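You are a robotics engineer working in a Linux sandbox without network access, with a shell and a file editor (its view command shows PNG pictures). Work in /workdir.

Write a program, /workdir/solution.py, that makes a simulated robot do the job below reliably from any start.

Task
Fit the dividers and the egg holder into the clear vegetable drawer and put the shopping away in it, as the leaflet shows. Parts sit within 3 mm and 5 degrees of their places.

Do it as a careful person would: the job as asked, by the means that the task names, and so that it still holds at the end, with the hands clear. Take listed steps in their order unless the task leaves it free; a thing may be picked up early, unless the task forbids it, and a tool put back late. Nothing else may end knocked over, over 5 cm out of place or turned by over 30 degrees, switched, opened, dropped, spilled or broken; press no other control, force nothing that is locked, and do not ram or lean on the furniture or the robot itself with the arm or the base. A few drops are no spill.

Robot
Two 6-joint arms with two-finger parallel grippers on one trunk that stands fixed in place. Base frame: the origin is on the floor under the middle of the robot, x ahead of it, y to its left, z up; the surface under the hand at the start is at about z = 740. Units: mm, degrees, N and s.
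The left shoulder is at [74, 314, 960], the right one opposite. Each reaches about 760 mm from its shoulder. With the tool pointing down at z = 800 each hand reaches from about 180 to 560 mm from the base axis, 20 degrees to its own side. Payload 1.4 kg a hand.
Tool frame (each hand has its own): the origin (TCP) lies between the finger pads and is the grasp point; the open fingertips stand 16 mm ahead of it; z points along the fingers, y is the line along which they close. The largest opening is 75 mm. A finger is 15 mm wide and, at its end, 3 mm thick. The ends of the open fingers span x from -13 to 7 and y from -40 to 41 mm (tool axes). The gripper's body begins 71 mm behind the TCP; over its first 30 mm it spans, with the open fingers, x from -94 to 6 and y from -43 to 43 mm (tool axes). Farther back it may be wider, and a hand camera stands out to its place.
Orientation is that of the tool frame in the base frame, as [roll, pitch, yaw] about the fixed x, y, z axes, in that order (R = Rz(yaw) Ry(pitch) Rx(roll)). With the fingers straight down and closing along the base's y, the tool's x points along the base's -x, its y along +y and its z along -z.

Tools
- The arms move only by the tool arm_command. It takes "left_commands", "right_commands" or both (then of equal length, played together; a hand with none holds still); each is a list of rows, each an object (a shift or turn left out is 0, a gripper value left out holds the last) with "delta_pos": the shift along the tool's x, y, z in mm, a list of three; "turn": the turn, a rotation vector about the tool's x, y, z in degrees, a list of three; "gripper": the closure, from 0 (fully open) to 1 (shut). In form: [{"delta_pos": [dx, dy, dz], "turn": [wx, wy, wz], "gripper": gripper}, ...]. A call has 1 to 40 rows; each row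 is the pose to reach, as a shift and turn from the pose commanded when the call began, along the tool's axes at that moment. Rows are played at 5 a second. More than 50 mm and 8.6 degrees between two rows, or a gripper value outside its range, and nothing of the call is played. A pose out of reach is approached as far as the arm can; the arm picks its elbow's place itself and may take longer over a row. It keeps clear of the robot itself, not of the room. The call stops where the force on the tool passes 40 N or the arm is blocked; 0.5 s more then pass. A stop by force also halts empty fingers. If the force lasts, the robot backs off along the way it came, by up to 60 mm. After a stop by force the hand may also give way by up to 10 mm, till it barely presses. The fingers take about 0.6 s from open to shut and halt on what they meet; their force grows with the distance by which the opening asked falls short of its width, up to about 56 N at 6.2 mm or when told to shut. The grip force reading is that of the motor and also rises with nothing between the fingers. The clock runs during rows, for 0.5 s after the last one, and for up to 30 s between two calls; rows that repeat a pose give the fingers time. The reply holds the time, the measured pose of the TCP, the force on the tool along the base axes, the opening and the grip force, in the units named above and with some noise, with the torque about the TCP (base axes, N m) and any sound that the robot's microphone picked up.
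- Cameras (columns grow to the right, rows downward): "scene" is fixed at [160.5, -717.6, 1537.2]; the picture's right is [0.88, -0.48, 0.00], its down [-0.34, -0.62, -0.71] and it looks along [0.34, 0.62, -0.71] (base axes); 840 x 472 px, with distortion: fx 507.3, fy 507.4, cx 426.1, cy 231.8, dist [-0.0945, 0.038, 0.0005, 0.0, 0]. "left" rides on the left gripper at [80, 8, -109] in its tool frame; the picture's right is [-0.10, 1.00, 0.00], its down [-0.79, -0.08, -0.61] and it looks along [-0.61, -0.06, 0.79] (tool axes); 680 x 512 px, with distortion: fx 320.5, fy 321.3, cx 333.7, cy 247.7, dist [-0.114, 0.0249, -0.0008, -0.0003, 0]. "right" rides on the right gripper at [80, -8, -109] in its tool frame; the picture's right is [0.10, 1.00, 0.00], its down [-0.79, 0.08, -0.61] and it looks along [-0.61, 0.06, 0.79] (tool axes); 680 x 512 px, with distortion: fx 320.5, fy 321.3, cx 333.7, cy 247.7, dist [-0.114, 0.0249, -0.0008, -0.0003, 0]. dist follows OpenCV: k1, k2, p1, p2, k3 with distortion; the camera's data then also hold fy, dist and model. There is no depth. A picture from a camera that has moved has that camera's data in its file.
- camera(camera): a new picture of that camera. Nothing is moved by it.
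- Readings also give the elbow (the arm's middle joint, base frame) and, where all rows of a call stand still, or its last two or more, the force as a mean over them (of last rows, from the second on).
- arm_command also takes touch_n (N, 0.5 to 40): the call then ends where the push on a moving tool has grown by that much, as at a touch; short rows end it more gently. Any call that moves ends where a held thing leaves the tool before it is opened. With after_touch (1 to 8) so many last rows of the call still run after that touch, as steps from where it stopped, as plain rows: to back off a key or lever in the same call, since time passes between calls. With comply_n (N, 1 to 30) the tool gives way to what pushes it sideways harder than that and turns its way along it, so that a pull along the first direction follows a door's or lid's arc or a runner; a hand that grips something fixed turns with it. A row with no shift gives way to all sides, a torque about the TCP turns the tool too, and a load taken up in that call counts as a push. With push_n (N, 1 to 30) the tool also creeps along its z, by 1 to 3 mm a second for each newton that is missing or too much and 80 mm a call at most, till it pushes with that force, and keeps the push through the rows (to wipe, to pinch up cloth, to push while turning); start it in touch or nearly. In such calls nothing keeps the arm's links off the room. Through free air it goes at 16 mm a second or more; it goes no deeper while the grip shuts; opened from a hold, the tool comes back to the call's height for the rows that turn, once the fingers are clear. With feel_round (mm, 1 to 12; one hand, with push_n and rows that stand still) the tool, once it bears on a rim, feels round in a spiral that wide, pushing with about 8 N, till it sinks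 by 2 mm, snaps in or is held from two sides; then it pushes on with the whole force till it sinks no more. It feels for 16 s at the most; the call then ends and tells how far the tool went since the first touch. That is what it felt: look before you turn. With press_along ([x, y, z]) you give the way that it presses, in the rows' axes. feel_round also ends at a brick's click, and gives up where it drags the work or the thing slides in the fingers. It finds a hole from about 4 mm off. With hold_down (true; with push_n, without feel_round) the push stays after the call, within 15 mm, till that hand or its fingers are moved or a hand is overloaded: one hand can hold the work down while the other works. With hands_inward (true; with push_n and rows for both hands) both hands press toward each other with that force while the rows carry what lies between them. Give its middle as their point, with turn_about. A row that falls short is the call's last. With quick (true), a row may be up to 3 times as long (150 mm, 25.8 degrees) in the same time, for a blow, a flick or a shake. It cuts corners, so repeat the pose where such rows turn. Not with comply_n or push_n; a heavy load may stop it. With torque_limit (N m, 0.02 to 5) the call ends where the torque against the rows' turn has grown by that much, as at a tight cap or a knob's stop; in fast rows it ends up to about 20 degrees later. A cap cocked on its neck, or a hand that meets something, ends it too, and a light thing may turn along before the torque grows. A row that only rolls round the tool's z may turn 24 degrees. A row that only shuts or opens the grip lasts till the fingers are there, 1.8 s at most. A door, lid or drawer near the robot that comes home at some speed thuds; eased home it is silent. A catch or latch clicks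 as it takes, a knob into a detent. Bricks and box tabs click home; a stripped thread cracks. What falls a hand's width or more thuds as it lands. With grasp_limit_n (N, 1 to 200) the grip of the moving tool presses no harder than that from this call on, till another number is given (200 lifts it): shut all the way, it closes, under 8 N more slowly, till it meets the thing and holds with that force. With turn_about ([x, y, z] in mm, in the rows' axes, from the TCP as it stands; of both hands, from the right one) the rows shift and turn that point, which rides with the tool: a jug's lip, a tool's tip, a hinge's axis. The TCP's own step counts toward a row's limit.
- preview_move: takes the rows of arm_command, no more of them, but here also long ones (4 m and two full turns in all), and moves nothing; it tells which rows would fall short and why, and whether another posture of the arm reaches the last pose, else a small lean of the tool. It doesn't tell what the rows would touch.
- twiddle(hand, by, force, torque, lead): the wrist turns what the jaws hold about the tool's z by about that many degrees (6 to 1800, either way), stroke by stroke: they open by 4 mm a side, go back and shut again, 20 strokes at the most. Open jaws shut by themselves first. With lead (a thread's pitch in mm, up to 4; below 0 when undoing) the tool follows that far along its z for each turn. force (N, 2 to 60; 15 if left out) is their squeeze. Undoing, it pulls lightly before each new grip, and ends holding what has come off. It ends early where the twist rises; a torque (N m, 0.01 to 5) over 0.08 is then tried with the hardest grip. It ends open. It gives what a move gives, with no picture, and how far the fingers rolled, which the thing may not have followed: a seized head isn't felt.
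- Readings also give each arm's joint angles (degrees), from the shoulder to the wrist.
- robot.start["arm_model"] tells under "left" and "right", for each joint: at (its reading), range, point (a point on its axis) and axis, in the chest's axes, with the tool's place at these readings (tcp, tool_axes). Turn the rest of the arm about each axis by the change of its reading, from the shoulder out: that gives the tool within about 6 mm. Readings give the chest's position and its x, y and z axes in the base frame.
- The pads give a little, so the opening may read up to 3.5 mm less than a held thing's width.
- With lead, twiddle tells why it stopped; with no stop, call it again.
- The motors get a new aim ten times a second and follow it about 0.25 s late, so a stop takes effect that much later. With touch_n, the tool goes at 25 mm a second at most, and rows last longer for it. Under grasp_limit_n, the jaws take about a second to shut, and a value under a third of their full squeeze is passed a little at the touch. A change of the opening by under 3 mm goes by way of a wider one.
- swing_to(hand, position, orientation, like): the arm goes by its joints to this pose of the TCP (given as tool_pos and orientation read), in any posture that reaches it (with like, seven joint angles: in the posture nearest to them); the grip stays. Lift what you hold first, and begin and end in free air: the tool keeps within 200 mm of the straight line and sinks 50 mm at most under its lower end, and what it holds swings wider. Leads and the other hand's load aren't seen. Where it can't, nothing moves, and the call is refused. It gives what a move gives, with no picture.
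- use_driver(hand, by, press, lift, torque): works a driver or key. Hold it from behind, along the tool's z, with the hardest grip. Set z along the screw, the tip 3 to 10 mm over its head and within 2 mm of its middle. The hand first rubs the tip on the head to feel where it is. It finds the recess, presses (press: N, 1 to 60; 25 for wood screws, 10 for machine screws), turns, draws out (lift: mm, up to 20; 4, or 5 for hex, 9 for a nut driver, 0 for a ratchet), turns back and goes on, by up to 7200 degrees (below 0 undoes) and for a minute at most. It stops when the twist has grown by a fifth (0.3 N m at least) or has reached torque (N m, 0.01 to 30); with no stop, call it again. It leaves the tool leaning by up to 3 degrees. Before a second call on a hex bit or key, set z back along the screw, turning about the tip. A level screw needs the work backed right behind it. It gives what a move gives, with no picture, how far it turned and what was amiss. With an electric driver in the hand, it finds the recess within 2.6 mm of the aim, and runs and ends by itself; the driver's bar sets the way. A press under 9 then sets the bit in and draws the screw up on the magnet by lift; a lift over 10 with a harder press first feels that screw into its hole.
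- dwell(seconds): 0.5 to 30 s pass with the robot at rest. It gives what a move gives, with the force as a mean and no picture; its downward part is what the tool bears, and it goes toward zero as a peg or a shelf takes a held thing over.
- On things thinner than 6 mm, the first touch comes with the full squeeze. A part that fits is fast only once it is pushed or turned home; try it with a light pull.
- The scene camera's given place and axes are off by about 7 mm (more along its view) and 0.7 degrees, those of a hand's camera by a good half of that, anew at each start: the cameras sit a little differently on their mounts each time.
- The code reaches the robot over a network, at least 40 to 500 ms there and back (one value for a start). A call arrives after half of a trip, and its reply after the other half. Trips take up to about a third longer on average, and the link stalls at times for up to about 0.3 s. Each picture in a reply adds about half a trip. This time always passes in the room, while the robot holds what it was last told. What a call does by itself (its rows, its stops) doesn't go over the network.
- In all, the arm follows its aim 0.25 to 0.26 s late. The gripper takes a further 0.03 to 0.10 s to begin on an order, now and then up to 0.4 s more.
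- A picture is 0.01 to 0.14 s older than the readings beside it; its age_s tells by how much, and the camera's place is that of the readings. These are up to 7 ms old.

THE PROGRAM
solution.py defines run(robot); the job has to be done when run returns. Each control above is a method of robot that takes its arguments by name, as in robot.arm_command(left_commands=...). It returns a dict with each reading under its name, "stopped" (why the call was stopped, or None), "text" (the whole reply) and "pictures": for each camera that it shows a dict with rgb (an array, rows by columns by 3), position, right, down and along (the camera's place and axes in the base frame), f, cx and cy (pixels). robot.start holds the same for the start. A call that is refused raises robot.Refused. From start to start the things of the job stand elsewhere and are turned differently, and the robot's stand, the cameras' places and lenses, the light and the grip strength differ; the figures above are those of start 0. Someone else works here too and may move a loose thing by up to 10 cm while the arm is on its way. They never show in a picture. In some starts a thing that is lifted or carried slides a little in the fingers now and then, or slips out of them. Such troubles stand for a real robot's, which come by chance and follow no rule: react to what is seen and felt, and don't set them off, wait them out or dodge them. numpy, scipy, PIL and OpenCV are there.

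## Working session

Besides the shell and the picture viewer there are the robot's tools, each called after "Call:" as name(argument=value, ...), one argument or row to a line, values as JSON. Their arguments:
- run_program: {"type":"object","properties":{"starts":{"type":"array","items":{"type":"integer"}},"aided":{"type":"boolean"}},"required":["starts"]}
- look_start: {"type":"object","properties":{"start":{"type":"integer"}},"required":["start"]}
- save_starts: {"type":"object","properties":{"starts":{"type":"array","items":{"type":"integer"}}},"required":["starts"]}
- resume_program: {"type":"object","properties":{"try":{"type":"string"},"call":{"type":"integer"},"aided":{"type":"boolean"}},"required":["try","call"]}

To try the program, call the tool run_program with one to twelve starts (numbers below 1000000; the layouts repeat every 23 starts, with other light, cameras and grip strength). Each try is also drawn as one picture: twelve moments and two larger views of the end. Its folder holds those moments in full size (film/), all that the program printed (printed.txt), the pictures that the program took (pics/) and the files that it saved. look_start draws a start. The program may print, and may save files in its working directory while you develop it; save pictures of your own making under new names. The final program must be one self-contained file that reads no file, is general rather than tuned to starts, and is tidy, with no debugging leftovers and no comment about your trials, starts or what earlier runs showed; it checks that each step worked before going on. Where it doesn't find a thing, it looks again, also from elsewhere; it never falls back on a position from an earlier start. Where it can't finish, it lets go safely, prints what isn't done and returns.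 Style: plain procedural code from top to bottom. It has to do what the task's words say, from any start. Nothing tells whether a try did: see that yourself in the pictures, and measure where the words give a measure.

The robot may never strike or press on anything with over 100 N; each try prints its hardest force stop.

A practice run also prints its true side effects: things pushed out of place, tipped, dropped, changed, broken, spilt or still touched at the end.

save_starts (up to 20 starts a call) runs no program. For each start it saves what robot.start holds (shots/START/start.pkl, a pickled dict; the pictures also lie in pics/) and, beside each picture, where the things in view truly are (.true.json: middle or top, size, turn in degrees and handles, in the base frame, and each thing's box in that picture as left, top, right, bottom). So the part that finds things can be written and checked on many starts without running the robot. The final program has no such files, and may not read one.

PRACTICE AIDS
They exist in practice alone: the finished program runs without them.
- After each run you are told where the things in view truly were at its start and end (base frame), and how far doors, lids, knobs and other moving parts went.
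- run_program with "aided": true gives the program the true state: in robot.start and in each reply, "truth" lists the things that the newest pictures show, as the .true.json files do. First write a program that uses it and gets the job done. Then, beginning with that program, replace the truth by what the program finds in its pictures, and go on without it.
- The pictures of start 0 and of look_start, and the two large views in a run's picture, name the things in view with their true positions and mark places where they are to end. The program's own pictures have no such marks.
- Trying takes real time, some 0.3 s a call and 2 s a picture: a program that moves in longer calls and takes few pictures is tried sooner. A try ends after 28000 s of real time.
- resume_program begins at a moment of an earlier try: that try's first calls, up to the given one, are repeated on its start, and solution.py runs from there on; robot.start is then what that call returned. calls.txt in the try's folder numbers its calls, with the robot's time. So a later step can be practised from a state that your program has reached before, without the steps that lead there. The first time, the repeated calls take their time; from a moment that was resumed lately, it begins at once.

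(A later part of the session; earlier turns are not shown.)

```bash
cd /workdir && ls dev dev/src && wc -l dev/src/*.py
```

```text
dev:
all13.sh
ba.pkl
ba.py
ba2.py
ba_finger.py
base0.py
both.sh
build.py
cam.py
close0.pkl
debug.py
ends.py
fake.py
final_a.py
fit0.py
kin.py
lay_0.pkl
lay_1.pkl
lay_10.pkl
lay_13.pkl
lay_17.pkl
lay_2.pkl
lay_20.pkl
lay_3.pkl
lay_6.pkl
lay_7.pkl
lay_8.pkl
lib.py
lint.py
meas0.py
mont.py
moves.py
pics.py
plot.py
poses0.pkl
poses3.pkl
poses7.pkl
prep.py
prep_006_0.pkl
prep_006_3.pkl
prep_006_7.pkl
prep_007_0.pkl
prep_011_1.pkl
prep_011_10.pkl
prep_011_13.pkl
prep_011_17.pkl
prep_011_2.pkl
prep_011_20.pkl
prep_011_6.pkl
prep_011_8.pkl
raw.py
rectgrip.py
reg.py
reg2.py
reg3.py
reg4.py
regdata.pkl
replay.py
sets.py
sets2.py
show.py
slips.py
src
src_020
src_ctx10_a
src_ctx9_a
src_final_a
sub.py
sum.sh
survey.py
sv_0.pkl
sv_2.pkl
sv_24.pkl
sv_3.pkl
sv_31.pkl
sv_33.pkl
sv_34.pkl
sv_35.pkl
sv_36.pkl
sv_37.pkl
sv_38.pkl
sv_39.pkl
sv_4.pkl
sv_40.pkl
sv_41.pkl
sv_42.pkl
sv_43.pkl
sv_44.pkl
sv_45.pkl
sv_5.pkl
sv_6.pkl
sv_7.pkl
sv_9.pkl
t1.py
t10.py
t11.py
t12.py
t13.py
t14.py
t15.py
t16.py
t17.py
t18.py
t19.py
t2.py
t20.py
t21.py
t22.py
t23.py
t24.py
t25.py
t26.py
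t27.py
t28.npy
t28.py
t29.py
t3.py
t30.py
t30_023,025.pkl
t30_026,020.pkl
t31.py
t32.py
t33.py
t4.py
t5.py
t6.py
t7.py
t8.py
t9.py
top_46.pkl
top_47.pkl
top_48.pkl
top_56.pkl
top_66.pkl
trace.py
truth.py
use.py
wrap.py
x_base.py
x_behind.py
x_drop.py
x_fall.py
x_far.py
x_fric.py
x_pinch.py
x_sweep.py

dev/src:
10_geometry.py
20_shapes.py
30_filter.py
40_vision.py
50_plan.py
55_places.py
60_motion.py
70_survey.py
80_job.py
   171 dev/src/10_geometry.py
   305 dev/src/20_shapes.py
   190 dev/src/30_filter.py
   481 dev/src/40_vision.py
   375 dev/src/50_plan.py
   138 dev/src/55_places.py
   146 dev/src/60_motion.py
   192 dev/src/70_survey.py
   515 dev/src/80_job.py
  2513 total
```

```bash
cd /workdir && cat dev/src/80_job.py
```

```text
# ---------------------------------------------------------------- handling one thing

# How far a thing may be from where it is thought to be in the fingers, along the tool's axes.
GRIPPED_SD = np.array([1, 0.3, 1, 0.7, 1.5, 0.5])
CARRIED_SD = np.array([1, 0.1, 1.5, 0.2, 2.5, 0.2])


def is_part(name):
    return sort_of(name) not in SHOPPING


def may_have_slid(name, sd):
    """Allows for a shift in the fingers. The flat parts stay in the plane between the pads."""
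    loosen(name, sd * ((1, 0.3, 1, 0.2, 1, 0.3) if is_part(name) else 1), where(THINGS[name]['parent']))


def lose(name):
    """Marks a thing as one to be sought. The holder with eggs in it can only have shifted."""
    if name == 'egg holder' and any(thing['parent'] == name for thing in THINGS.values()):
        loosen(name, [2, 2, 0, 0, 0, 1.5])
    else:
        THINGS[name]['lost'] = True


def hover_over(robot, hand, tool, way, least):
    """Travels to a place over a pose, as high as a hand should pass over things if the arm reaches."""
    heights = span(least, max(least, 85), 10)
    room = joint_room(joints_for(hand, moved(tool, heights[:, None] * way)))
    travel(robot, hand, joints_for(hand, raised(hand, tool, heights[room > 4].max(initial=least) * way)))


def rise(robot, hand, height):
    """Raises the hand along its fingers, or with what it holds straight up, as far as it reaches."""
    tool = where(hand)
    for up in span(max(height, 0), 0, 10)[:-1]:
        above = raised(hand, tool, up * (Z if ARMS[hand]['holds'] else finger_way(tool)))
        if joint_room(joints_for(hand, above)) > -1:
            glide(robot, hand, above)
            return


def draw_out(robot, hand):
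    """Raises the hand out from among the things."""
    rise(robot, hand, TABLE_Z + 95 - robot_balls(hand)[:, 2].min())


def take_up(hand, name, grasp, tool):
    """Notes that the hand, which was sent to this pose, now holds a thing."""
    ARMS[hand].update(holds=name, gripped=ARMS[hand]['opening'])
    in_plane = from_six(to_six(inverse(tool) @ where(hand)) * (1, 0, 1, 0, 1, 0))
    set_thing(name, hand, inverse(grasp @ in_plane), np.zeros(6))
    may_have_slid(name, GRIPPED_SD)


def grip(robot, name, plan):
    """Looks at a thing from close by and shuts the fingers on it."""
    hand, thing = plan['hand'], THINGS[name]
    arm, planned, known = ARMS[hand], where(name) @ plan['grasp'], shaped_things()
    way = finger_way(planned)
    park(robot, OTHER[hand])
    hover_over(robot, hand, planned, way, level_above(name, where(name)) - where(name)[2, 3])
    set_fingers(robot, hand, plan.get('opening') or best_opening(name, planned, plan['width'], 6))
    look(robot, hand)
    if missing(known):
        raise Setback('not where it was: %s' % ', '.join(missing(known)))
    glide(robot, hand, raised(hand, planned, 50 * way))
    loosen(name, [1.5, 1.5, 0, 0, 0, 0.5 * bool(thing['kind']['period'])], shift(*where(name)[:3, 3]))
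    if not look(robot, hand).get(name, True) and thing['moves'] < 5:
        lose(name)
        raise Setback('the %s is not where it was' % name)
    tool = where(name) @ plan['grasp']
    if missing(known) or norm(tool[:3, 3] - planned[:3, 3]) > 7 or joint_room(joints_for(hand, tool)) < -1.5:
        raise Setback('the %s has to be taken in another way' % name)
    settle(robot, hand, raised(hand, tool, 22 * way), 2.2)
    glide(robot, hand, tool, 6)
    if 'opening' in plan:
        loosen(name, [2, 2, 0, 0, 0, 0], np.eye(4))
        look(robot, hand)
        DEBUG('   pinch is off by', to_six(inverse(where(name) @ plan['grasp']) @ where(hand)), 'before', to_six(inverse(tool) @ where(hand)))
        better = where(name) @ plan['grasp']
        if 3.5 < miss(hand, better) < 10 and joint_room(joints_for(hand, better)) > -1.5:
            tool = better
            settle(robot, hand, tool, 3.5, 6)
    DEBUG('   at grasp, miss', to_six(inverse(tool) @ where(hand)), 'opening', arm['opening'])
    if miss(hand, tool) > 6:
        lose(name)
        raise Setback('the fingers met something on their way to the %s' % name)
    set_fingers(robot, hand, 0, plan.get('force', GRIPS[sort_of(name)]['force']))
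    DEBUG('   gripped', arm['opening'], 'miss', to_six(inverse(tool) @ where(hand)))
    if not plan['width'] * 0.75 - 4 < arm['opening'] < plan['width'] / np.cos(np.radians(plan.get('askew', 0))) + 4:
        lose(name)
        raise Setback('the fingers did not close on the %s' % name)
    thing['last stood'] = where(name)
    take_up(hand, name, plan['grasp'], tool)


def still_holds(hand):
    arm = ARMS[hand]
    return arm['holds'] is not None and arm['opening'] > 0.7 * arm['gripped'] - 1


def check_hold(robot, hand, cameras, sd):
    """Feels that the thing is still in the fingers and looks where it sits there now.
    Tells whether the last of the cameras saw it."""
    name = ARMS[hand]['holds']
    if not still_holds(hand):
        raise Setback('the %s has left the fingers' % name)
    may_have_slid(name, sd)
    return [look(robot, camera).get(name, False) for camera in cameras][-1]


def tool_to_put(hand, pose):
    """The pose of the hand that puts what it holds at this pose."""
    return pose @ relative(hand, ARMS[hand]['holds'])


def watch(robot, hand, pose, busy_tool, turn):
    """Brings the free hand to where it sees a divider go in; returns the camera to watch with."""
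    busy = OTHER[hand]
    others = robot_balls(busy, np.array([ARMS[busy]['joints'], joints_for(busy, busy_tool)])).reshape(-1, 4)
    q = viewpoint(hand, pose[:3, 3] + 80 * Z, 330, others, turn, pose[:3, 1])
    if q is None:
        return 'scene'
    travel(robot, hand, q)
    return hand


def bring_over(robot, hand, goals, turn):
    """Carries the held thing over the goal that suits its present seat in the fingers best. Returns the
    poses of its release and of its rest, in the frame of the goals' parent, and the camera that sees it."""
    name, parent = ARMS[hand]['holds'], goals['parent']
    for _ in range(3):
        grasp, turns = relative(hand, name), turns_of(name)
        width = np.array([ARMS[hand]['gripped'] + 2])
        best = plan_release(name, hand, turns @ grasp, width, np.zeros(1), goals, 60)[0]
        if best is None:
            raise Setback('there is no room to put the %s down' % name)
        release, rest = (goals[key][best[0]] @ turns[best[1], 0] for key in ('releases', 'rests'))
        pose = where(parent) @ release
        tool = tool_to_put(hand, pose)
        hover_over(robot, hand, tool, Z, level_above(name, pose) - pose[2, 3])
        cameras = [hand, watch(robot, OTHER[hand], pose, tool, turn)] if name in RACK_PLACES else [hand]
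        seen = check_hold(robot, hand, cameras, CARRIED_SD)
        DEBUG('   slid', to_six(inverse(relative(hand, name)) @ grasp), 'doubt', doubt(name, parent or 'drawer'), cameras, seen)
        if not seen:
            loosen(name, *stray_of(name))
        elif norm(to_six(inverse(grasp) @ relative(hand, name))) < 6:
            break
    return release, rest, cameras[-1]


def off_by(name, pose):
    """How far the two ends of a thing's underside are from where they should be, along its axes."""
    ends = THINGS[name]['kind']['solids'][0, 3] * np.array([X, -X])
    return carry(inverse(pose) @ where(name), ends) - ends


def lower(robot, hand, parent, release, camera, stages):
    """Lowers the held thing by way of some heights, and makes good at each what the pictures show."""
    name = ARMS[hand]['holds']
    for up in stages:
        for _ in range(4):
            settle(robot, hand, tool_to_put(hand, moved(where(parent) @ release, up * Z)), 3, 8)
            loosen('drawer', [0.3, 0.3, 0, 0, 0, 0.08])
            seen = check_hold(robot, hand, [camera], CARRIED_SD / 3)
            off = off_by(name, moved(where(parent) @ release, up * Z))
            DEBUG('   stage', up, 'off', off.ravel(), 'doubt', doubt(name, parent or 'drawer'), seen)
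            if (parent and missing(['drawer'])) or (is_part(name) and up > 50 and not seen):
                raise Setback('the %s is not seen over its place' % name)
            if abs(off[:, :2]).max() < (2.5 if sort_of(name) in BAYS else 1.4) and abs(off[:, 2]).max() < 3:
                break
            if off[:, 2].max() > 5:
                raise Setback('the %s does not go down' % name)
    tool = tool_to_put(hand, where(parent) @ release)
    glide(robot, hand, tool, 6)
    DEBUG('   at release, miss', to_six(inverse(tool) @ where(hand)))
    if miss(hand, tool) > 10 or where(hand)[2, 3] - tool[2, 3] > 6:
        raise Setback('the %s does not go down' % name)


def let_go(robot, hand, parent, rest):
    """Opens the fingers as far as there is room and draws the hand out."""
    arm = ARMS[hand]
    name, tool = arm['holds'], where(hand)
    off = to_six(inverse(where(parent) @ rest) @ where(name))
    set_fingers(robot, hand, best_opening(name, tool, arm['gripped'] + 2, 4))
    arm.update(holds=None, load=0.0)
    drop, in_hole = max(off[2], 0), sort_of(name) == 'egg' and rest[2, 3] % TABLE_Z > FLOOR + 4
    if name in RACK_PLACES:
        set_thing(name, parent, rest @ shift(np.clip(off[0], -2, 2)), [0.7, 0.4, 0.5, 0.5, 30 / THINGS[name]['kind']['size'], 0.2])
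    elif in_hole:
        set_thing(name, parent, rest, [0.5, 0.5, 1, 0, 0, 0])
        loosen(name, [0, 0, 0, 5, 5, 0], where(name) @ shift(0, 0, 16))
    else:
        rolls = 3 + drop / 2 if sort_of(name) in ('egg', 'mandarin', 'radish') else 0.7
        tips = 0.5 if THINGS[name]['kind']['period'] else rolls
        spread = [1.5 + drop / 6, 1.5 + drop / 6, 0.7, rolls, tips, 0.7 + drop / 10]
        set_thing(name, parent, rest @ shift(*off[:2].clip(-3, 3)), spread)
    if parent == 'egg holder':
        loosen(parent, [1.5, 1.5, 0, 0, 0, 0.8])
    THINGS[name]['last stood'] = where(name)
    rise(robot, hand, max(level_above(name, where(name)) + 12 - tool[2, 3], 45))


def inspect(robot, name, hand=None):
    """Looks at a thing from where its outline is in good sight; if it isn't seen, it counts as lost."""
    point = carry(where(name), THINGS[name]['kind']['solids'][:1, :3] * 1.8)[0]
    for turn in (0, 45, -45):
        view = peek(robot, point, 230 + THINGS[name]['kind']['size'] / 2, turn, hand)
        fits = track(view) if view else {}
        DEBUG_FITS(view or dict(camera='?'), fits, [name])
        if name in fits and fits[name]['good']:
            return
    lose(name)


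def hand_over(robot, giver, goals):
    """Passes a divider that is held by its edges to the other hand, which takes it by its top."""
    taker, name = OTHER[giver], ARMS[giver]['holds']
    loosen(name, [1, 0.3, 2, 2, 3, 0.5], where(giver))
    check_hold(robot, giver, [giver], CARRIED_SD)
    plan = plan_hand_over(giver, goals)
    if plan is None:
        raise Setback('no way to pass the %s to the other hand' % name)
    pose, grasp = plan
    park(robot, taker)
    travel(robot, giver, joints_for(giver, tool_to_put(giver, pose)))
    check_hold(robot, giver, [giver], CARRIED_SD)
    set_fingers(robot, taker, HAND_OVER_OPENING)
    above = shift(0, 0, 70) @ grasp
    travel(robot, taker, joints_for(taker, where(name) @ above))
    look(robot, taker)
    settle(robot, taker, where(name) @ shift(0, 0, 35) @ grasp, 2.2)
    tool = where(name) @ grasp
    glide(robot, taker, tool, 6)
    DEBUG('   taker, miss', to_six(inverse(tool) @ where(taker)))
    if miss(taker, tool) < 7:
        set_fingers(robot, taker, 0)
    DEBUG('   taker gripped', ARMS[taker]['opening'], 'miss', to_six(inverse(where(name) @ grasp) @ where(taker)))
    if not 1.5 < ARMS[taker]['opening'] < 6:
        set_fingers(robot, taker, HAND_OVER_OPENING)
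        glide(robot, taker, where(name) @ above)
        raise Setback('the other hand did not close on the %s' % name)
    take_up(taker, name, grasp, tool)
    ARMS[taker]['load'] = ARMS[giver]['load']
    ARMS[giver].update(holds=None, load=0.0)
    set_fingers(robot, giver, FULL_OPEN)
    glide(robot, giver, where(giver) @ shift(0, 0, -70), 8)
    park(robot, giver)


def put_down(robot, hand, goals):
    """Puts the held thing down at one of the goals and looks how it ends.
    A divider that misses its slots is tried a little to either side, and watched from elsewhere."""
    name = ARMS[hand]['holds']
    if holds_by_edges(hand):
        hand_over(robot, hand, goals)
        hand = OTHER[hand]
    tries = [(0, 0), (0, 2), (0, -2), (45, 0), (45, 4), (45, -4), (-45, 0)] if name in RACK_PLACES else [(0, 0)] * 3
    for count, (turn, aside) in enumerate(tries, 1):
        try:
            release, rest, camera = bring_over(robot, hand, goals, turn)
            lower(robot, hand, goals['parent'], release @ shift(0, aside, 0), camera, [88, 72, 45] if name in RACK_PLACES else [22])
            break
        except Setback as setback:
            if count == len(tries) or not still_holds(hand):
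                raise
            print('again: %s' % setback)
            DEBUG('AGAIN', setback)
            draw_out(robot, hand)
    let_go(robot, hand, goals['parent'], rest)
    if goals['parent'] is None and name not in RACK_PLACES:
        lose(name)
    elif not look(robot, camera).get(name):
        inspect(robot, name, hand)
    DEBUG('   ends', to_six(inverse(where(goals['parent']) @ rest) @ where(name)), 'in drawer', relative(name, 'drawer')[:3, 3], in_place(name))


def slide_nearer(robot, hand):
    """Slides what the hand pinches over the table toward its shoulder."""
    name = ARMS[hand]['holds']
    glide(robot, hand, plan_slide(name, hand), 6)
    DEBUG('   slid to', where(name)[:3, 3], 'opening', ARMS[hand]['opening'])
    if not still_holds(hand):
        raise Setback('the %s has left the fingers' % name)
    let_go(robot, hand, None, on_table(*where(name)[:2, 3], heading(where(name))))
    lose(name)


def slide_home(robot, hand):
    """Slides what the hand pinches the last few millimetres to its place."""
    name = ARMS[hand]['holds']
    parent, seats = seats_of(name)
    rest = seats[0] @ spin(Z, 180.0 * round(heading(relative(name, parent)) / 180))
    lower(robot, hand, parent, rest, hand, [0])
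    let_go(robot, hand, parent, rest)
    look(robot, hand)
    DEBUG('   ends', relative(name, 'drawer')[:3, 3], in_place(name))


def move(robot, name, goals, plan):
    """Grips a thing and carries it to one of the goals; without goals, only slides it."""
    hand, nearly_home = plan['hand'], in_place(name, NEARLY)
    THINGS[name]['moves'] += 2 if name in RACK_PLACES else 1
    DEBUG_PLAN(name, goals, plan)
    grip(robot, name, plan)
    if goals:
        ARMS[hand]['load'] = GRIPS[sort_of(name)]['mass']
        rise(robot, hand, level_above(name, where(name)) - where(name)[2, 3])
        put_down(robot, hand, goals)
    elif nearly_home:
        slide_home(robot, hand)
    else:
        slide_nearer(robot, hand)


def free_hands(robot):
    """After a setback: puts away what is still carried, and gets the fingers clear."""
    for hand, arm in ARMS.items():
        name = arm['holds']
        if still_holds(hand) and arm['load']:
            draw_out(robot, hand)
            park(robot, OTHER[hand])
            put_down(robot, hand, stopovers(name))
        elif name:
            arm.update(holds=None, load=0.0)
            hang_on(name, None)
            lose(name)
        if robot_balls(hand)[:, 2].min() < TABLE_Z + 90 and arm['opening'] < FULL_OPEN - 5:
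            set_fingers(robot, hand, arm['opening'] + 5)
        draw_out(robot, hand)


# ---------------------------------------------------------------- the job

# How much farther than it should a part may be from its place, and still be in the right compartment.
NEARLY = 10
STEPS = [['long divider'], ['short divider'], ['cross divider 1', 'cross divider 2'], ['egg holder'], *map(all_named, SHOPPING)]


def distance_of(name):
    return min(norm((where(name)[:3, 3] - shoulder)[:2]) for shoulder in SHOULDER.values())


def choose_direct(names):
    """A move that puts one of these things in its place, the farthest one if it can be done well."""
    for name in sorted(names, key=distance_of, reverse=True):
        goals = goals_of(name)
        limit = 40 if name in RACK_PLACES else least_cost(name, goals) + 5 + 4 * THINGS[name]['moves']
        if plan := plan_move(name, goals, limit):
            return name, goals, plan
    return None


def choose_neighbour(name):
    """Where there is no room for a thing, a move that puts right the neighbour which is in its way."""
    goals = goals_of(name)
    if sort_of(name) not in BAYS or least_cost(name, goals) < 25:
        return None
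    spot = goals['rests'][:, :3, 3].mean(0)
    neighbours = sorted(filter(in_place, all_named(sort_of(name))), key=lambda other: norm(relative(other, 'drawer')[:3, 3] - spot))
    return choose_direct([other for other in neighbours[:1] if THINGS[other]['moves'] < 3])


def in_the_way(name, hand):
    """The shopping that stands on the table between a thing and the hand that reaches for it."""
    spot = where(name)[:3, 3] + 20 * Z
    lane = spot + span(30, 190, 10)[:, None] * unit((SHOULDER[hand] - spot) * (1, 1, 0))
    loose = [other for other in shaped_things() if other != name and sort_of(other) in SHOPPING and not THINGS[other]['parent']]
    return [other for other in loose
            if THINGS[other]['moves'] < 2 and distance_to(room_solids([other]), lane).min() < 45]


def choose_stopover(names):
    """A move that takes one of these things, in one of the usual grips, to a stopover."""
    for name in names:
        goals = stopovers(name)
        if plan := plan_move(name, goals, 14 + 3 * THINGS[name]['moves'] + 25 * is_toppled(name)):
            return name, goals, plan
    return None


def choose_nearer(names):
    """A move that brings one of these things to where it can be gripped better, or clears the way to it."""
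    names = sorted(names, key=distance_of)
    if choice := choose_stopover(names):
        return choice
    pinches = [(name, plan_pinch(name, hand)) for name in names for hand in ARMS]
    name, plan = min(pinches, key=lambda pinch: pinch[1]['cost'])
    if plan['cost'] > 5 and (choice := choose_stopover(in_the_way(name, plan['hand']))):
        return choice
    on_wood = where(name)[2, 3] < TABLE_Z + 2 and not THINGS[name]['parent']
    slides = on_wood and sort_of(name) in ('mandarin', 'rice cake', 'radish')
    return (name, None if slides else stopovers(name), plan) if plan['cost'] < 30 else None


def choose_fallen(names):
    """A move that picks up one of these dividers from where it lies, for the other hand to put in."""
    for name in names:
        goals = goals_of(name)
        plans = [plan_edge_grip(name, hand) for hand in ARMS]
        puts = [plan_release(name, OTHER[hand], *grasps_of(name), goals, 25)[1] for hand in ARMS]
        plan = plans[np.argmin([plan['cost'] + put for plan, put in zip(plans, puts)])]
        if plan['cost'] < 50:
            return name, goals, plan
    return None


def choose_move(names):
    """The next move toward having these things in their places, or None."""
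    if names[0] in RACK_PLACES:
        return choose_direct(names) or choose_fallen(names)
    if names != ['egg holder'] or not in_place('egg holder', NEARLY):
        return choose_neighbour(names[0]) or choose_direct(names) or choose_nearer(names)
    # The holder is only nudged. Eggs in it that lean toward its tab will give way to the fingers.
    for egg in filter(in_place, all_named('egg')):
        set_thing(egg, 'egg holder', seats_of(egg)[1][seat_under(egg)], [0.5, 0.5, 1, 3, 3, 0])
    plan = plan_move('egg holder', one_goal(where('egg holder')), 40)
    return plan and ('egg holder', None, plan)


def behind_drawer(name):
    """Whether the dividers, once they are in, will be in the way of the hand that takes this thing."""
    x, y = relative(name, 'drawer')[:2, 3] if name in shaped_things() else (0, 0)
    return x > INNER_X and abs(y) < INNER_Y + 15


def work_on(robot, names, is_due, choose):
    """Moves things of one sort for as long as any is due."""
    for name in set(names) & set(THINGS):
        THINGS[name]['moves'] = 0
    for _ in range(4 + 5 * len(names)):
        try:
            free_hands(robot)
            seek_lost(robot)
            able = [name for name in names if name in shaped_things() and is_due(name) and THINGS[name]['moves'] < 8]
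            if not able:
                return
            if choice := choose(able):
                move(robot, *choice)
            else:
                for name in able:
                    THINGS[name]['moves'] += 3
                    inspect(robot, name)
                raise Setback('no way to take it was found')
        except (Setback, robot.Refused) as setback:
            print('setback with the %s: %s' % (sort_of(names[0]), setback))
            DEBUG('SETBACK', setback)
    free_hands(robot)


def review(robot):
    """Looks into the drawer from both sides, and closer at whatever is not seen there."""
    seen = set()
    loosen('egg holder', [1.5, 1.5, 0, 0, 0, 1])
    for hand, side in SIDE.items():
        for turn in (-30, 30):
            view = peek(robot, carry(where('drawer'), np.array([[0, 80 * side, 40]]))[0], 300, turn, hand)
            fits = track(view) if view else {}
            DEBUG_FITS(view or dict(camera='?'), fits, [])
            seen.update(name for name in fits if fits[name]['good'])
    for name in sum(STEPS, []):
        if name not in seen and in_place(name):
            DEBUG('  not seen in review', name)
            inspect(robot, name)


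def not_done(slack=0.0):
    return [name for name in sum(STEPS, []) if not in_place(name, slack)]


def do_job(robot):
    survey(robot)
    for sort in SHOPPING:
        work_on(robot, all_named(sort), behind_drawer, choose_nearer)
    for _ in range(3):
        for names in STEPS:
            work_on(robot, names, lambda name: not in_place(name), choose_move)
            if is_part(names[0]) and set(names) & set(not_done(NEARLY)):
                break
        review(robot)
        if not not_done():
            return


def set_down(robot, hand):
    """The last resort: lowers what the hand holds till it touches something, and opens."""
    try:
        glide(robot, hand, moved(where(hand), (TABLE_Z - robot_balls(hand)[:, 2].min()) * Z), 5, touch_n=10)
    except Setback:
        pass
    set_fingers(robot, hand, min(ARMS[hand]['opening'] + 12, FULL_OPEN))
    name, ARMS[hand]['holds'] = ARMS[hand]['holds'], None
    hang_on(name, None)


def retire(robot, hand):
    """Leaves a hand empty and clear of everything."""
    if ARMS[hand]['holds']:
        set_down(robot, hand)
    draw_out(robot, hand)
    park(robot, hand)


def run(robot):
    start_filter(robot.start)
    for hand in ARMS:
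        resync(robot, hand)
    for work in (do_job, free_hands, lambda robot: retire(robot, 'left'), lambda robot: retire(robot, 'right')):
        try:
            work(robot)
        except (Setback, robot.Refused) as setback:
            print('given up: %s' % setback)
    left = not_done(0.8)
    print('not done: %s' % ', '.join(left) if left else 'everything is in its place')
```

```bash
cd /workdir && cat dev/src/70_survey.py dev/src/60_motion.py
```

```text
# ---------------------------------------------------------------- finding everything

SHOPPING = {'egg': 6, 'mandarin': 4, 'rice cake': 2, 'radish': 1, 'bottle': 2}
# Where the left hand looks at the table from (x, y, z, azimuth, tilt); the right one mirrors it.
LOOKOUTS = [(300, 560, 980, 15, 0), (300, 260, 980, 0, 0), (340, 60, 1000, -25, 10), (480, 90, 1020, -25, 24),
            (470, 120, 980, -75, 22), (540, 360, 1000, 0, 25), (400, 400, 980, 10, 10), (460, 500, 1000, 45, 18)]


def all_named(sort):
    return ['%s %d' % (sort, k + 1) for k in range(SHOPPING[sort])]


def missing(names):
    return [name for name in names if name not in shaped_things()]


def sweep(robot, turn):
    """Pictures of the whole table, with the hands turned by so much from their usual lookouts."""
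    views = []
    for hand, side in SIDE.items():
        park(robot, OTHER[hand])
        for x, y, z, azimuth, tilt in np.array(LOOKOUTS, float):
            q = joints_for(hand, moved(pointing(azimuth * side + turn, tilt), (x, y * side + turn, z)))
            if joint_room(q) > 0 and route(hand, q) is not None:
                travel(robot, hand, q)
                set_fingers(robot, hand, FULL_OPEN)
                views.append(take_view(robot, hand))
        park(robot, hand)
    return views


def track_all(views):
    for view in views:
        track(view)


def sightings(views):
    """Where each picture by itself seems to show the drawer, the clearest first, as the picture and the pose."""
    kind, trials = KINDS['drawer'], []
    places, leeway = on_table(*grid(span(380, 680, 10), span(-300, 300, 10))), np.diag(np.square([12, 12, 10, 3, 3, 3]))
    for view in views:
        for pose in propose([view], kind, places, spin(Z, span(-20, 20, 4)), 2):
            fit = fit_outline(view, kind, view['pose'], pose, room_solids([]), np.zeros(6), leeway)
            if fit and fit['support'] > 0.5:
                trials.append((fit['count'] * (fit['support'] - 0.45), view, pose))
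    return [trial[1:] for trial in sorted(trials, key=lambda trial: -trial[0])]


def lock_on(name, views):
    """Finds the drawer in one hand's pictures, and with it the errors of that arm's readings. These are
    some degrees at first, so several sightings are followed up and the one that all pictures bear out is kept."""
    before, outcomes = snapshot(), []
    for first, pose in sightings(views)[:6]:
        FILTER.update(mean=before['mean'].copy(), cov=before['cov'].copy())
        set_thing(name, None, pose, [25, 25, 0.3, 0, 0, 4])
        others = sorted((view for view in views if view is not first),
                        key=lambda view: -outline_score(view, KINDS['drawer'], inverse(view['pose'][None]) @ pose)[1][0])
        for view in [first] + others:
            track(view, False)
        after = snapshot()
        fits = list(filter(None, (track(view, False).get(name) for view in views)))
        support = sum(fit['count'] * fit['support'] for fit in fits) / (sum(fit['count'] for fit in fits) + 20)
        outcomes.append((support, pose, after))
    DEBUG('  lock on', name, np.round([outcome[0] for outcome in outcomes], 2))
    support, pose, after = max(outcomes, key=lambda outcome: outcome[0], default=(0, np.eye(4), before))
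    THINGS[name]['base'] = pose
    FILTER.update(after)
    return support > 0.55


def find_drawer(views):
    """Locks both arms on to the drawer; tells whether each has seen it."""
    twins = {'left': 'drawer', 'right': 'drawer 2'}
    for name in twins.values():
        set_thing(name, None, np.eye(4), np.zeros(6))
        THINGS[name]['lost'] = True
    before = snapshot()
    for hand, name in twins.items():
        THINGS[name]['lost'] = False
        locked = lock_on(name, [view for view in views if view['camera'] == hand + ' camera'])
        THINGS[name]['lost'] = True
        if not locked:
            FILTER.update(before)
            return False
    THINGS['drawer']['lost'] = False
    unite('drawer', 'drawer 2')
    for view in views:
        track(view, False)
    return True


def find_rest(views):
    """Looks in the pictures for all that is not found yet; tells whether nothing is missing any more."""
    x, y = where('drawer')[:2, 3]
    if missing(['leaflet']):
        find(['leaflet'], views, on_table(*grid(x + span(150, 280, 5), y + span(-130, 80, 6))), span(-14, 14, 2))
    near_side = on_table(*grid(span(230, 450, 4), span(-300, 220, 8)))
    if missing(['rack']) and find(['rack'], views, near_side, 90 + span(-15, 15, 1.5)):
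        for name, (x, y) in RACK_PLACES.items():
            set_thing(name, 'rack', shift(x, y, RACK_FLOOR), [1.5, 0.7, 0.3, 1, 0.2, 0.3])
    loose = [['egg holder'], ['carton'], *map(all_named, ['radish', 'rice cake', 'bottle', 'mandarin'])]
    for names in filter(None, map(missing, loose)):
        find(names, views, free_places())
    track_all(views)
    if missing(all_named('egg')):
        holes = [] if missing(['carton']) else [where('carton') @ carton_holes()]
        find(missing(all_named('egg')), views, np.vstack([free_places()] + holes))
        track_all(views)
    return not missing(sum(loose, ['leaflet', 'rack']) + all_named('egg'))


def survey(robot):
    """Finds the things, and with them the errors of the cameras and arms."""
    views = []
    for turn in (0, 20, -20):
        views += sweep(robot, turn)
        if ('drawer' in shaped_things() or find_drawer(views)) and find_rest(views):
            break
    if missing(['drawer', 'leaflet', 'rack']):
        raise Setback('not found: %s' % ', '.join(missing(['drawer', 'leaflet', 'rack'])))
    FILTER['table'] = Delaunay(np.vstack([carry(where(name), thing_balls(name, 20)[:, :3])[:, :2] for name in shaped_things()]))


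def haunts(name, points, radius):
    """Where a lost thing may stand: within a radius of some points, also in the seats made for it."""
    sort = sort_of(name)
    places = [free_places([other for other in THINGS if THINGS[other]['parent'] == name])]
    if sort in GRIPS:
        parent, seats = seats_of(name)
        places.append(where(parent) @ seats)
    if name in RACK_PLACES:
        x, y = RACK_PLACES[name]
        return np.vstack([places[-1], where('rack') @ shift(x + span(-20, 20, 4), y, RACK_FLOOR)])
    if sort in GRIPS:
        places.append(where('drawer') @ shift(*grid(span(-100, 100, 5), span(-170, 170, 5)), FLOOR))
    if sort == 'egg' and not missing(['carton']):
        places.append(where('carton') @ carton_holes())
    places = np.vstack(places)
    return places[(norm(places[:, None, :2, 3] - points[:, :2]) < radius).any(1)]


def peek(robot, point, distance, turn, hand=None):
    """A picture of a point from the nearer hand, or the given one; None where it has no view of it."""
    hand = hand or min(ARMS, key=lambda hand: norm(SHOULDER[hand] - point))
    park(robot, OTHER[hand])
    q = viewpoint(hand, point, distance, robot_balls(OTHER[hand]), turn)
    if q is None or route(hand, q) is None:
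        return None
    travel(robot, hand, q)
    set_fingers(robot, hand, FULL_OPEN)
    return take_view(robot, hand)


def look_at_ends(robot, name):
    """Only its ends tell where the long divider is along its length."""
    loosen(name, [12, 0, 0, 0, 0, 0])
    for end in carry(where(name), np.array([[-170.0, 0, 35], [170, 0, 35]])):
        track_all(filter(None, [peek(robot, end, 280, 0)]))


def seek(robot, name):
    """Looks for a lost thing where it was, then from other sides, then all over the table."""
    thing = THINGS[name]
    thing['sought in vain'] = thing.get('sought in vain', 0) + 1
    points = np.array([where(name)[:3, 3], thing.get('last stood', where(name))[:3, 3]])
    points[:, 2] = TABLE_Z + 25
    points = points[:1] if norm(points[0] - points[1]) < 100 else points[::-1]
    views, yaws = [], [0.0] if name in RACK_PLACES else None
    for turns in ([0, 45], [-45], None):
        new = [peek(robot, point, 330, turn) for point in points for turn in turns] if turns else sweep(robot, 0)
        track_all(filter(None, new))
        views += filter(None, new)
        if views and find([name], views, haunts(name, points, 170 if turns else 999), yaws, True):
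            thing.update({'lost': False, 'sought in vain': 0})
            tips = 5 if sort_of(name) in TOPPLES else 1 + slant(where(name)) / 45
            loosen(name, [0, 0, 2, tips, tips, 0], where(name) @ middle_of(name))
            for view in views:
                track(view, False, [name])
            if name == 'long divider':
                look_at_ends(robot, name)
            if name != 'drawer' and (abs(relative(name, 'drawer')[:2, 3]) < (INNER_X, INNER_Y)).all():
                hang_on(name, 'egg holder' if sort_of(name) == 'egg' and seat_under(name) is not None else 'drawer')
            DEBUG('  found', name, where(name)[:3, 3], 'tilt %.0f' % slant(where(name)), 'was', points[-1])
            return


def seek_lost(robot):
    """Seeks all that is lost and still whole, the large things first."""
    lost = [name for name, thing in THINGS.items()
            if thing.get('lost') and not thing.get('broken') and thing.get('sought in vain', 0) < 2]
    for name in sorted(lost, key=lambda name: -THINGS[name]['kind']['size']):
        seek(robot, name)
# ---------------------------------------------------------------- moving

# Per joint: the turn over which friction builds up, its growth with the torque, how far the motor
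# rests from its aim, and how far it gives way to each N m of a load.
FRICTION_RUN = np.array([0.2, 0.2, 0.95, 0.6, 0.18, 0.32])
FRICTION_PER_NM = np.array([0, 0.03, 0, 0, 0, 0])
USUAL_DROOP = np.array([0.02, -0.08, -0.06, 0.07, 0, 0.02])
SOFTNESS = np.array([0, 0.5, 0.9, 2.4, 2, 0])


class Setback(Exception):
    """A step did not work out."""


def note(reply):
    for hand, arm in ARMS.items():
        take_reading(hand, read_pose(reply, hand))
        arm['opening'] = reply[hand + '_grip_width']


def play(robot, hand, tools, gripper=None, **options):
    """Sends poses, as they are to be commanded, to one arm."""
    arm = ARMS[hand]
    rows = [dict(delta_pos=six[:3].tolist(), turn=six[3:].tolist()) for six in to_six(inverse(arm['aim']) @ tools)]
    if gripper is not None:
        rows = [dict(row, gripper=gripper) for row in rows]
    reply = robot.arm_command(**{hand + '_commands': rows}, **options)
    arm['aim'] = arm['eased'] = tools[-1]
    DEBUG_PLAY(hand, tools, gripper, options, reply)
    if arm['holds'] and 'heard: crash' in reply['text']:
        THINGS[arm['holds']]['broken'] = True
    if reply['stopped']:
        arm['aim'] = arm['eased'] = read_pose(reply, hand)
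        note(reply)
        resync(robot, hand)
        raise Setback('the %s arm stopped: %s' % (hand, reply['stopped']))
    note(reply)


def aim_for(hand, q, run):
    """The motors' aim for a posture: it leads by what the load and, after a run, friction hold back."""
    arm = ARMS[hand]
    own, loaded = (gravity_torque(hand, q, load) for load in (0.0, arm['load']))
    friction = FRICTION_LAG + FRICTION_PER_NM * (own - 9.2) + BACKLASH
    aim = q + USUAL_DROOP + arm['droop'] - SOFTNESS * (loaded - own) + friction * np.tanh(run / FRICTION_RUN)
    return np.clip(aim, JOINT_LOW + (0, 0, 16, 0, 0, 0), JOINT_HIGH)


def follow(robot, hand, path, step, **options):
    """Moves through joint angles, with rows about a step (mm) apart."""
    rows, last, run = [backward(hand, ARMS[hand]['aim'])], ARMS[hand]['joints'], np.zeros(6)
    for q in path:
        run, last = np.where(run * (q - last) < 0, 0, run) + q - last, q
        rows.extend(between(hand, rows[-1], aim_for(hand, q, run), step))
    slowing = [rows[-1] + share * (rows[-2] - rows[-1]) for share in (0.4, 0.1, 0)]
    tools = forward(hand, np.array(rows[1:-1] + slowing))
    for start in range(0, len(tools), 24):
        play(robot, hand, tools[start:start + 24], **options)
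    ARMS[hand]['eased'] = forward(hand, aim_for(hand, path[-1], np.zeros(6)))
    DEBUG_MOVE(hand, path, step)


def travel(robot, hand, q):
    """Goes to a posture through free air."""
    path = route(hand, q) if joint_room(q) > -2 else None
    if path is None:
        raise Setback('no free way for the %s arm' % hand)
    ARMS[hand]['droop'] *= 0.5
    follow(robot, hand, path, 28 if ARMS[hand]['holds'] else 40)


def miss(hand, tool):
    """How far the hand is from a pose, in mm; a degree counts as two."""
    return norm(to_six(inverse(tool) @ where(hand)) * (1, 1, 1, 2, 2, 2))


def glide(robot, hand, tool, step=12.0, **options):
    """Moves the hand straight to a pose."""
    start = where(hand)
    six = to_six(inverse(start) @ tool)
    shares = np.linspace(0, 1, int(max(norm(six[:3]), 5 * norm(six[3:])) / step) + 2)[1:]
    path = joints_for(hand, start @ np.array([from_six(share * six) for share in shares]))
    if not np.isfinite(path[-1]).all():
        raise Setback('out of reach for the %s arm' % hand)
    follow(robot, hand, path[np.isfinite(path).all(1)], step + 10, **options)
    return path[-1]


def settle(robot, hand, tool, tolerance, step=12.0):
    """Glides to a pose in free air and corrects till the readings agree with it."""
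    for _ in range(3):
        q = glide(robot, hand, tool, step)
        off = miss(hand, tool)
        ARMS[hand]['droop'] += 0.7 * off ** 2 / (off ** 2 + 9) * np.clip(q - ARMS[hand]['joints'], -1, 1)
        if off < tolerance:
            break


def set_fingers(robot, hand, opening, force=200):
    """Opens or shuts the fingers and waits till they stand still. Meanwhile the arm's aim does not
    lead it any more, or it would creep on."""
    for _ in range(4):
        before = ARMS[hand]['opening']
        play(robot, hand, np.array([ARMS[hand]['eased']] * 2), 1 - opening / FULL_OPEN, grasp_limit_n=force)
        if min(abs(ARMS[hand]['opening'] - before), abs(ARMS[hand]['opening'] - opening)) < 0.4:
            break


def resync(robot, hand):
    """After a stop the commanded pose is unknown; this sets it to where the arm stands."""
    arm = ARMS[hand]
    angles = Rotation.from_matrix(arm['aim'][:3, :3]).as_euler('xyz', degrees=True)
    try:
        note(robot.swing_to(hand=hand, position=arm['aim'][:3, 3].tolist(), orientation=angles.tolist(),
                            like=np.insert(arm['joints'], 2, 0).tolist()))
    except robot.Refused:
        pass


def park(robot, hand):
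    q = joints_for(hand, moved(pointing(70.0 * SIDE[hand], 15.0), (150, 560 * SIDE[hand], 1020)))
    if norm(q - ARMS[hand]['joints']) > 10:
        travel(robot, hand, q)


def take_view(robot, camera):
    reply = robot.camera(camera=camera)
    view = make_view(camera, reply['pictures'][camera])
    DEBUG_VIEW(view, reply)
    return view


def look(robot, camera):
    """Takes a new picture into the filter. Tells for each thing in sight whether the picture bears it out.
    A thing that should be in plain sight on the table and is not there, nor anything in it, is marked as lost."""
    view = take_view(robot, camera)
    fits = track(view)
    DEBUG_FITS(view, fits, [arm['holds'] for arm in ARMS.values()] + ['drawer'])
    fits = {name: fits[name] for name in shaped_things() if name in fits}
    borne_out = [THINGS[name]['parent'] for name, fit in fits.items() if fit['good']]
    for name, fit in fits.items():
        absent = fit['support'] < 0.17 and fit['count'] > 60 and borne_out and name not in borne_out + ['leaflet']
        if absent and not THINGS[name]['parent'] and distance_to(room_solids([name]), view['pose'][None, :3, 3])[0] > 100:
            THINGS[name]['lost'] = True
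            DEBUG('  GONE', name)
    return {name: fit['good'] for name, fit in fits.items() if fit['good'] or fit['count'] > 15}
```

```bash
cd /workdir && ls runs | tail -22 && cat dev/ends.py && python3 dev/ends.py 030 && cat runs/030_start208/printed.txt | head -20
```

```text
027_start122
027_start126
028_start106
029_start138
029_start139
029_start140
029_start144
029_start146
029_start149
029_start151
029_start158
029_start160
030_start200
030_start201
030_start202
030_start203
030_start204
030_start205
030_start206
030_start207
030_start208
031_start208
# python3 dev/ends.py RUN -> view/a.png: last review pictures (left-hand and right-hand) of each start
import sys,glob,cv2,os,numpy as np
ims=[]
for d in sorted(glob.glob('/workdir/runs/%s_start*'%sys.argv[1])):
    fs=sorted(f for f in glob.glob(d+'/pics/*') if f.endswith('g'))
    r=[f for f in fs if 'right' in f][-int(sys.argv[2]) if len(sys.argv)>2 else -1]
    im=cv2.imread(r)[:300]; im=cv2.resize(im,None,fx=.8,fy=.8,interpolation=cv2.INTER_AREA); cv2.putText(im,d.split('start')[1],(5,20),0,.7,(255,255,0),2); ims.append(im)
while len(ims)%3: ims.append(0*ims[0])
cv2.imwrite('/workdir/view/a.png',np.vstack([np.hstack(ims[i:i+3]) for i in range(0,len(ims),3)]))
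setback with the egg: the fingers did not close on the egg 2
not done: egg 2
```

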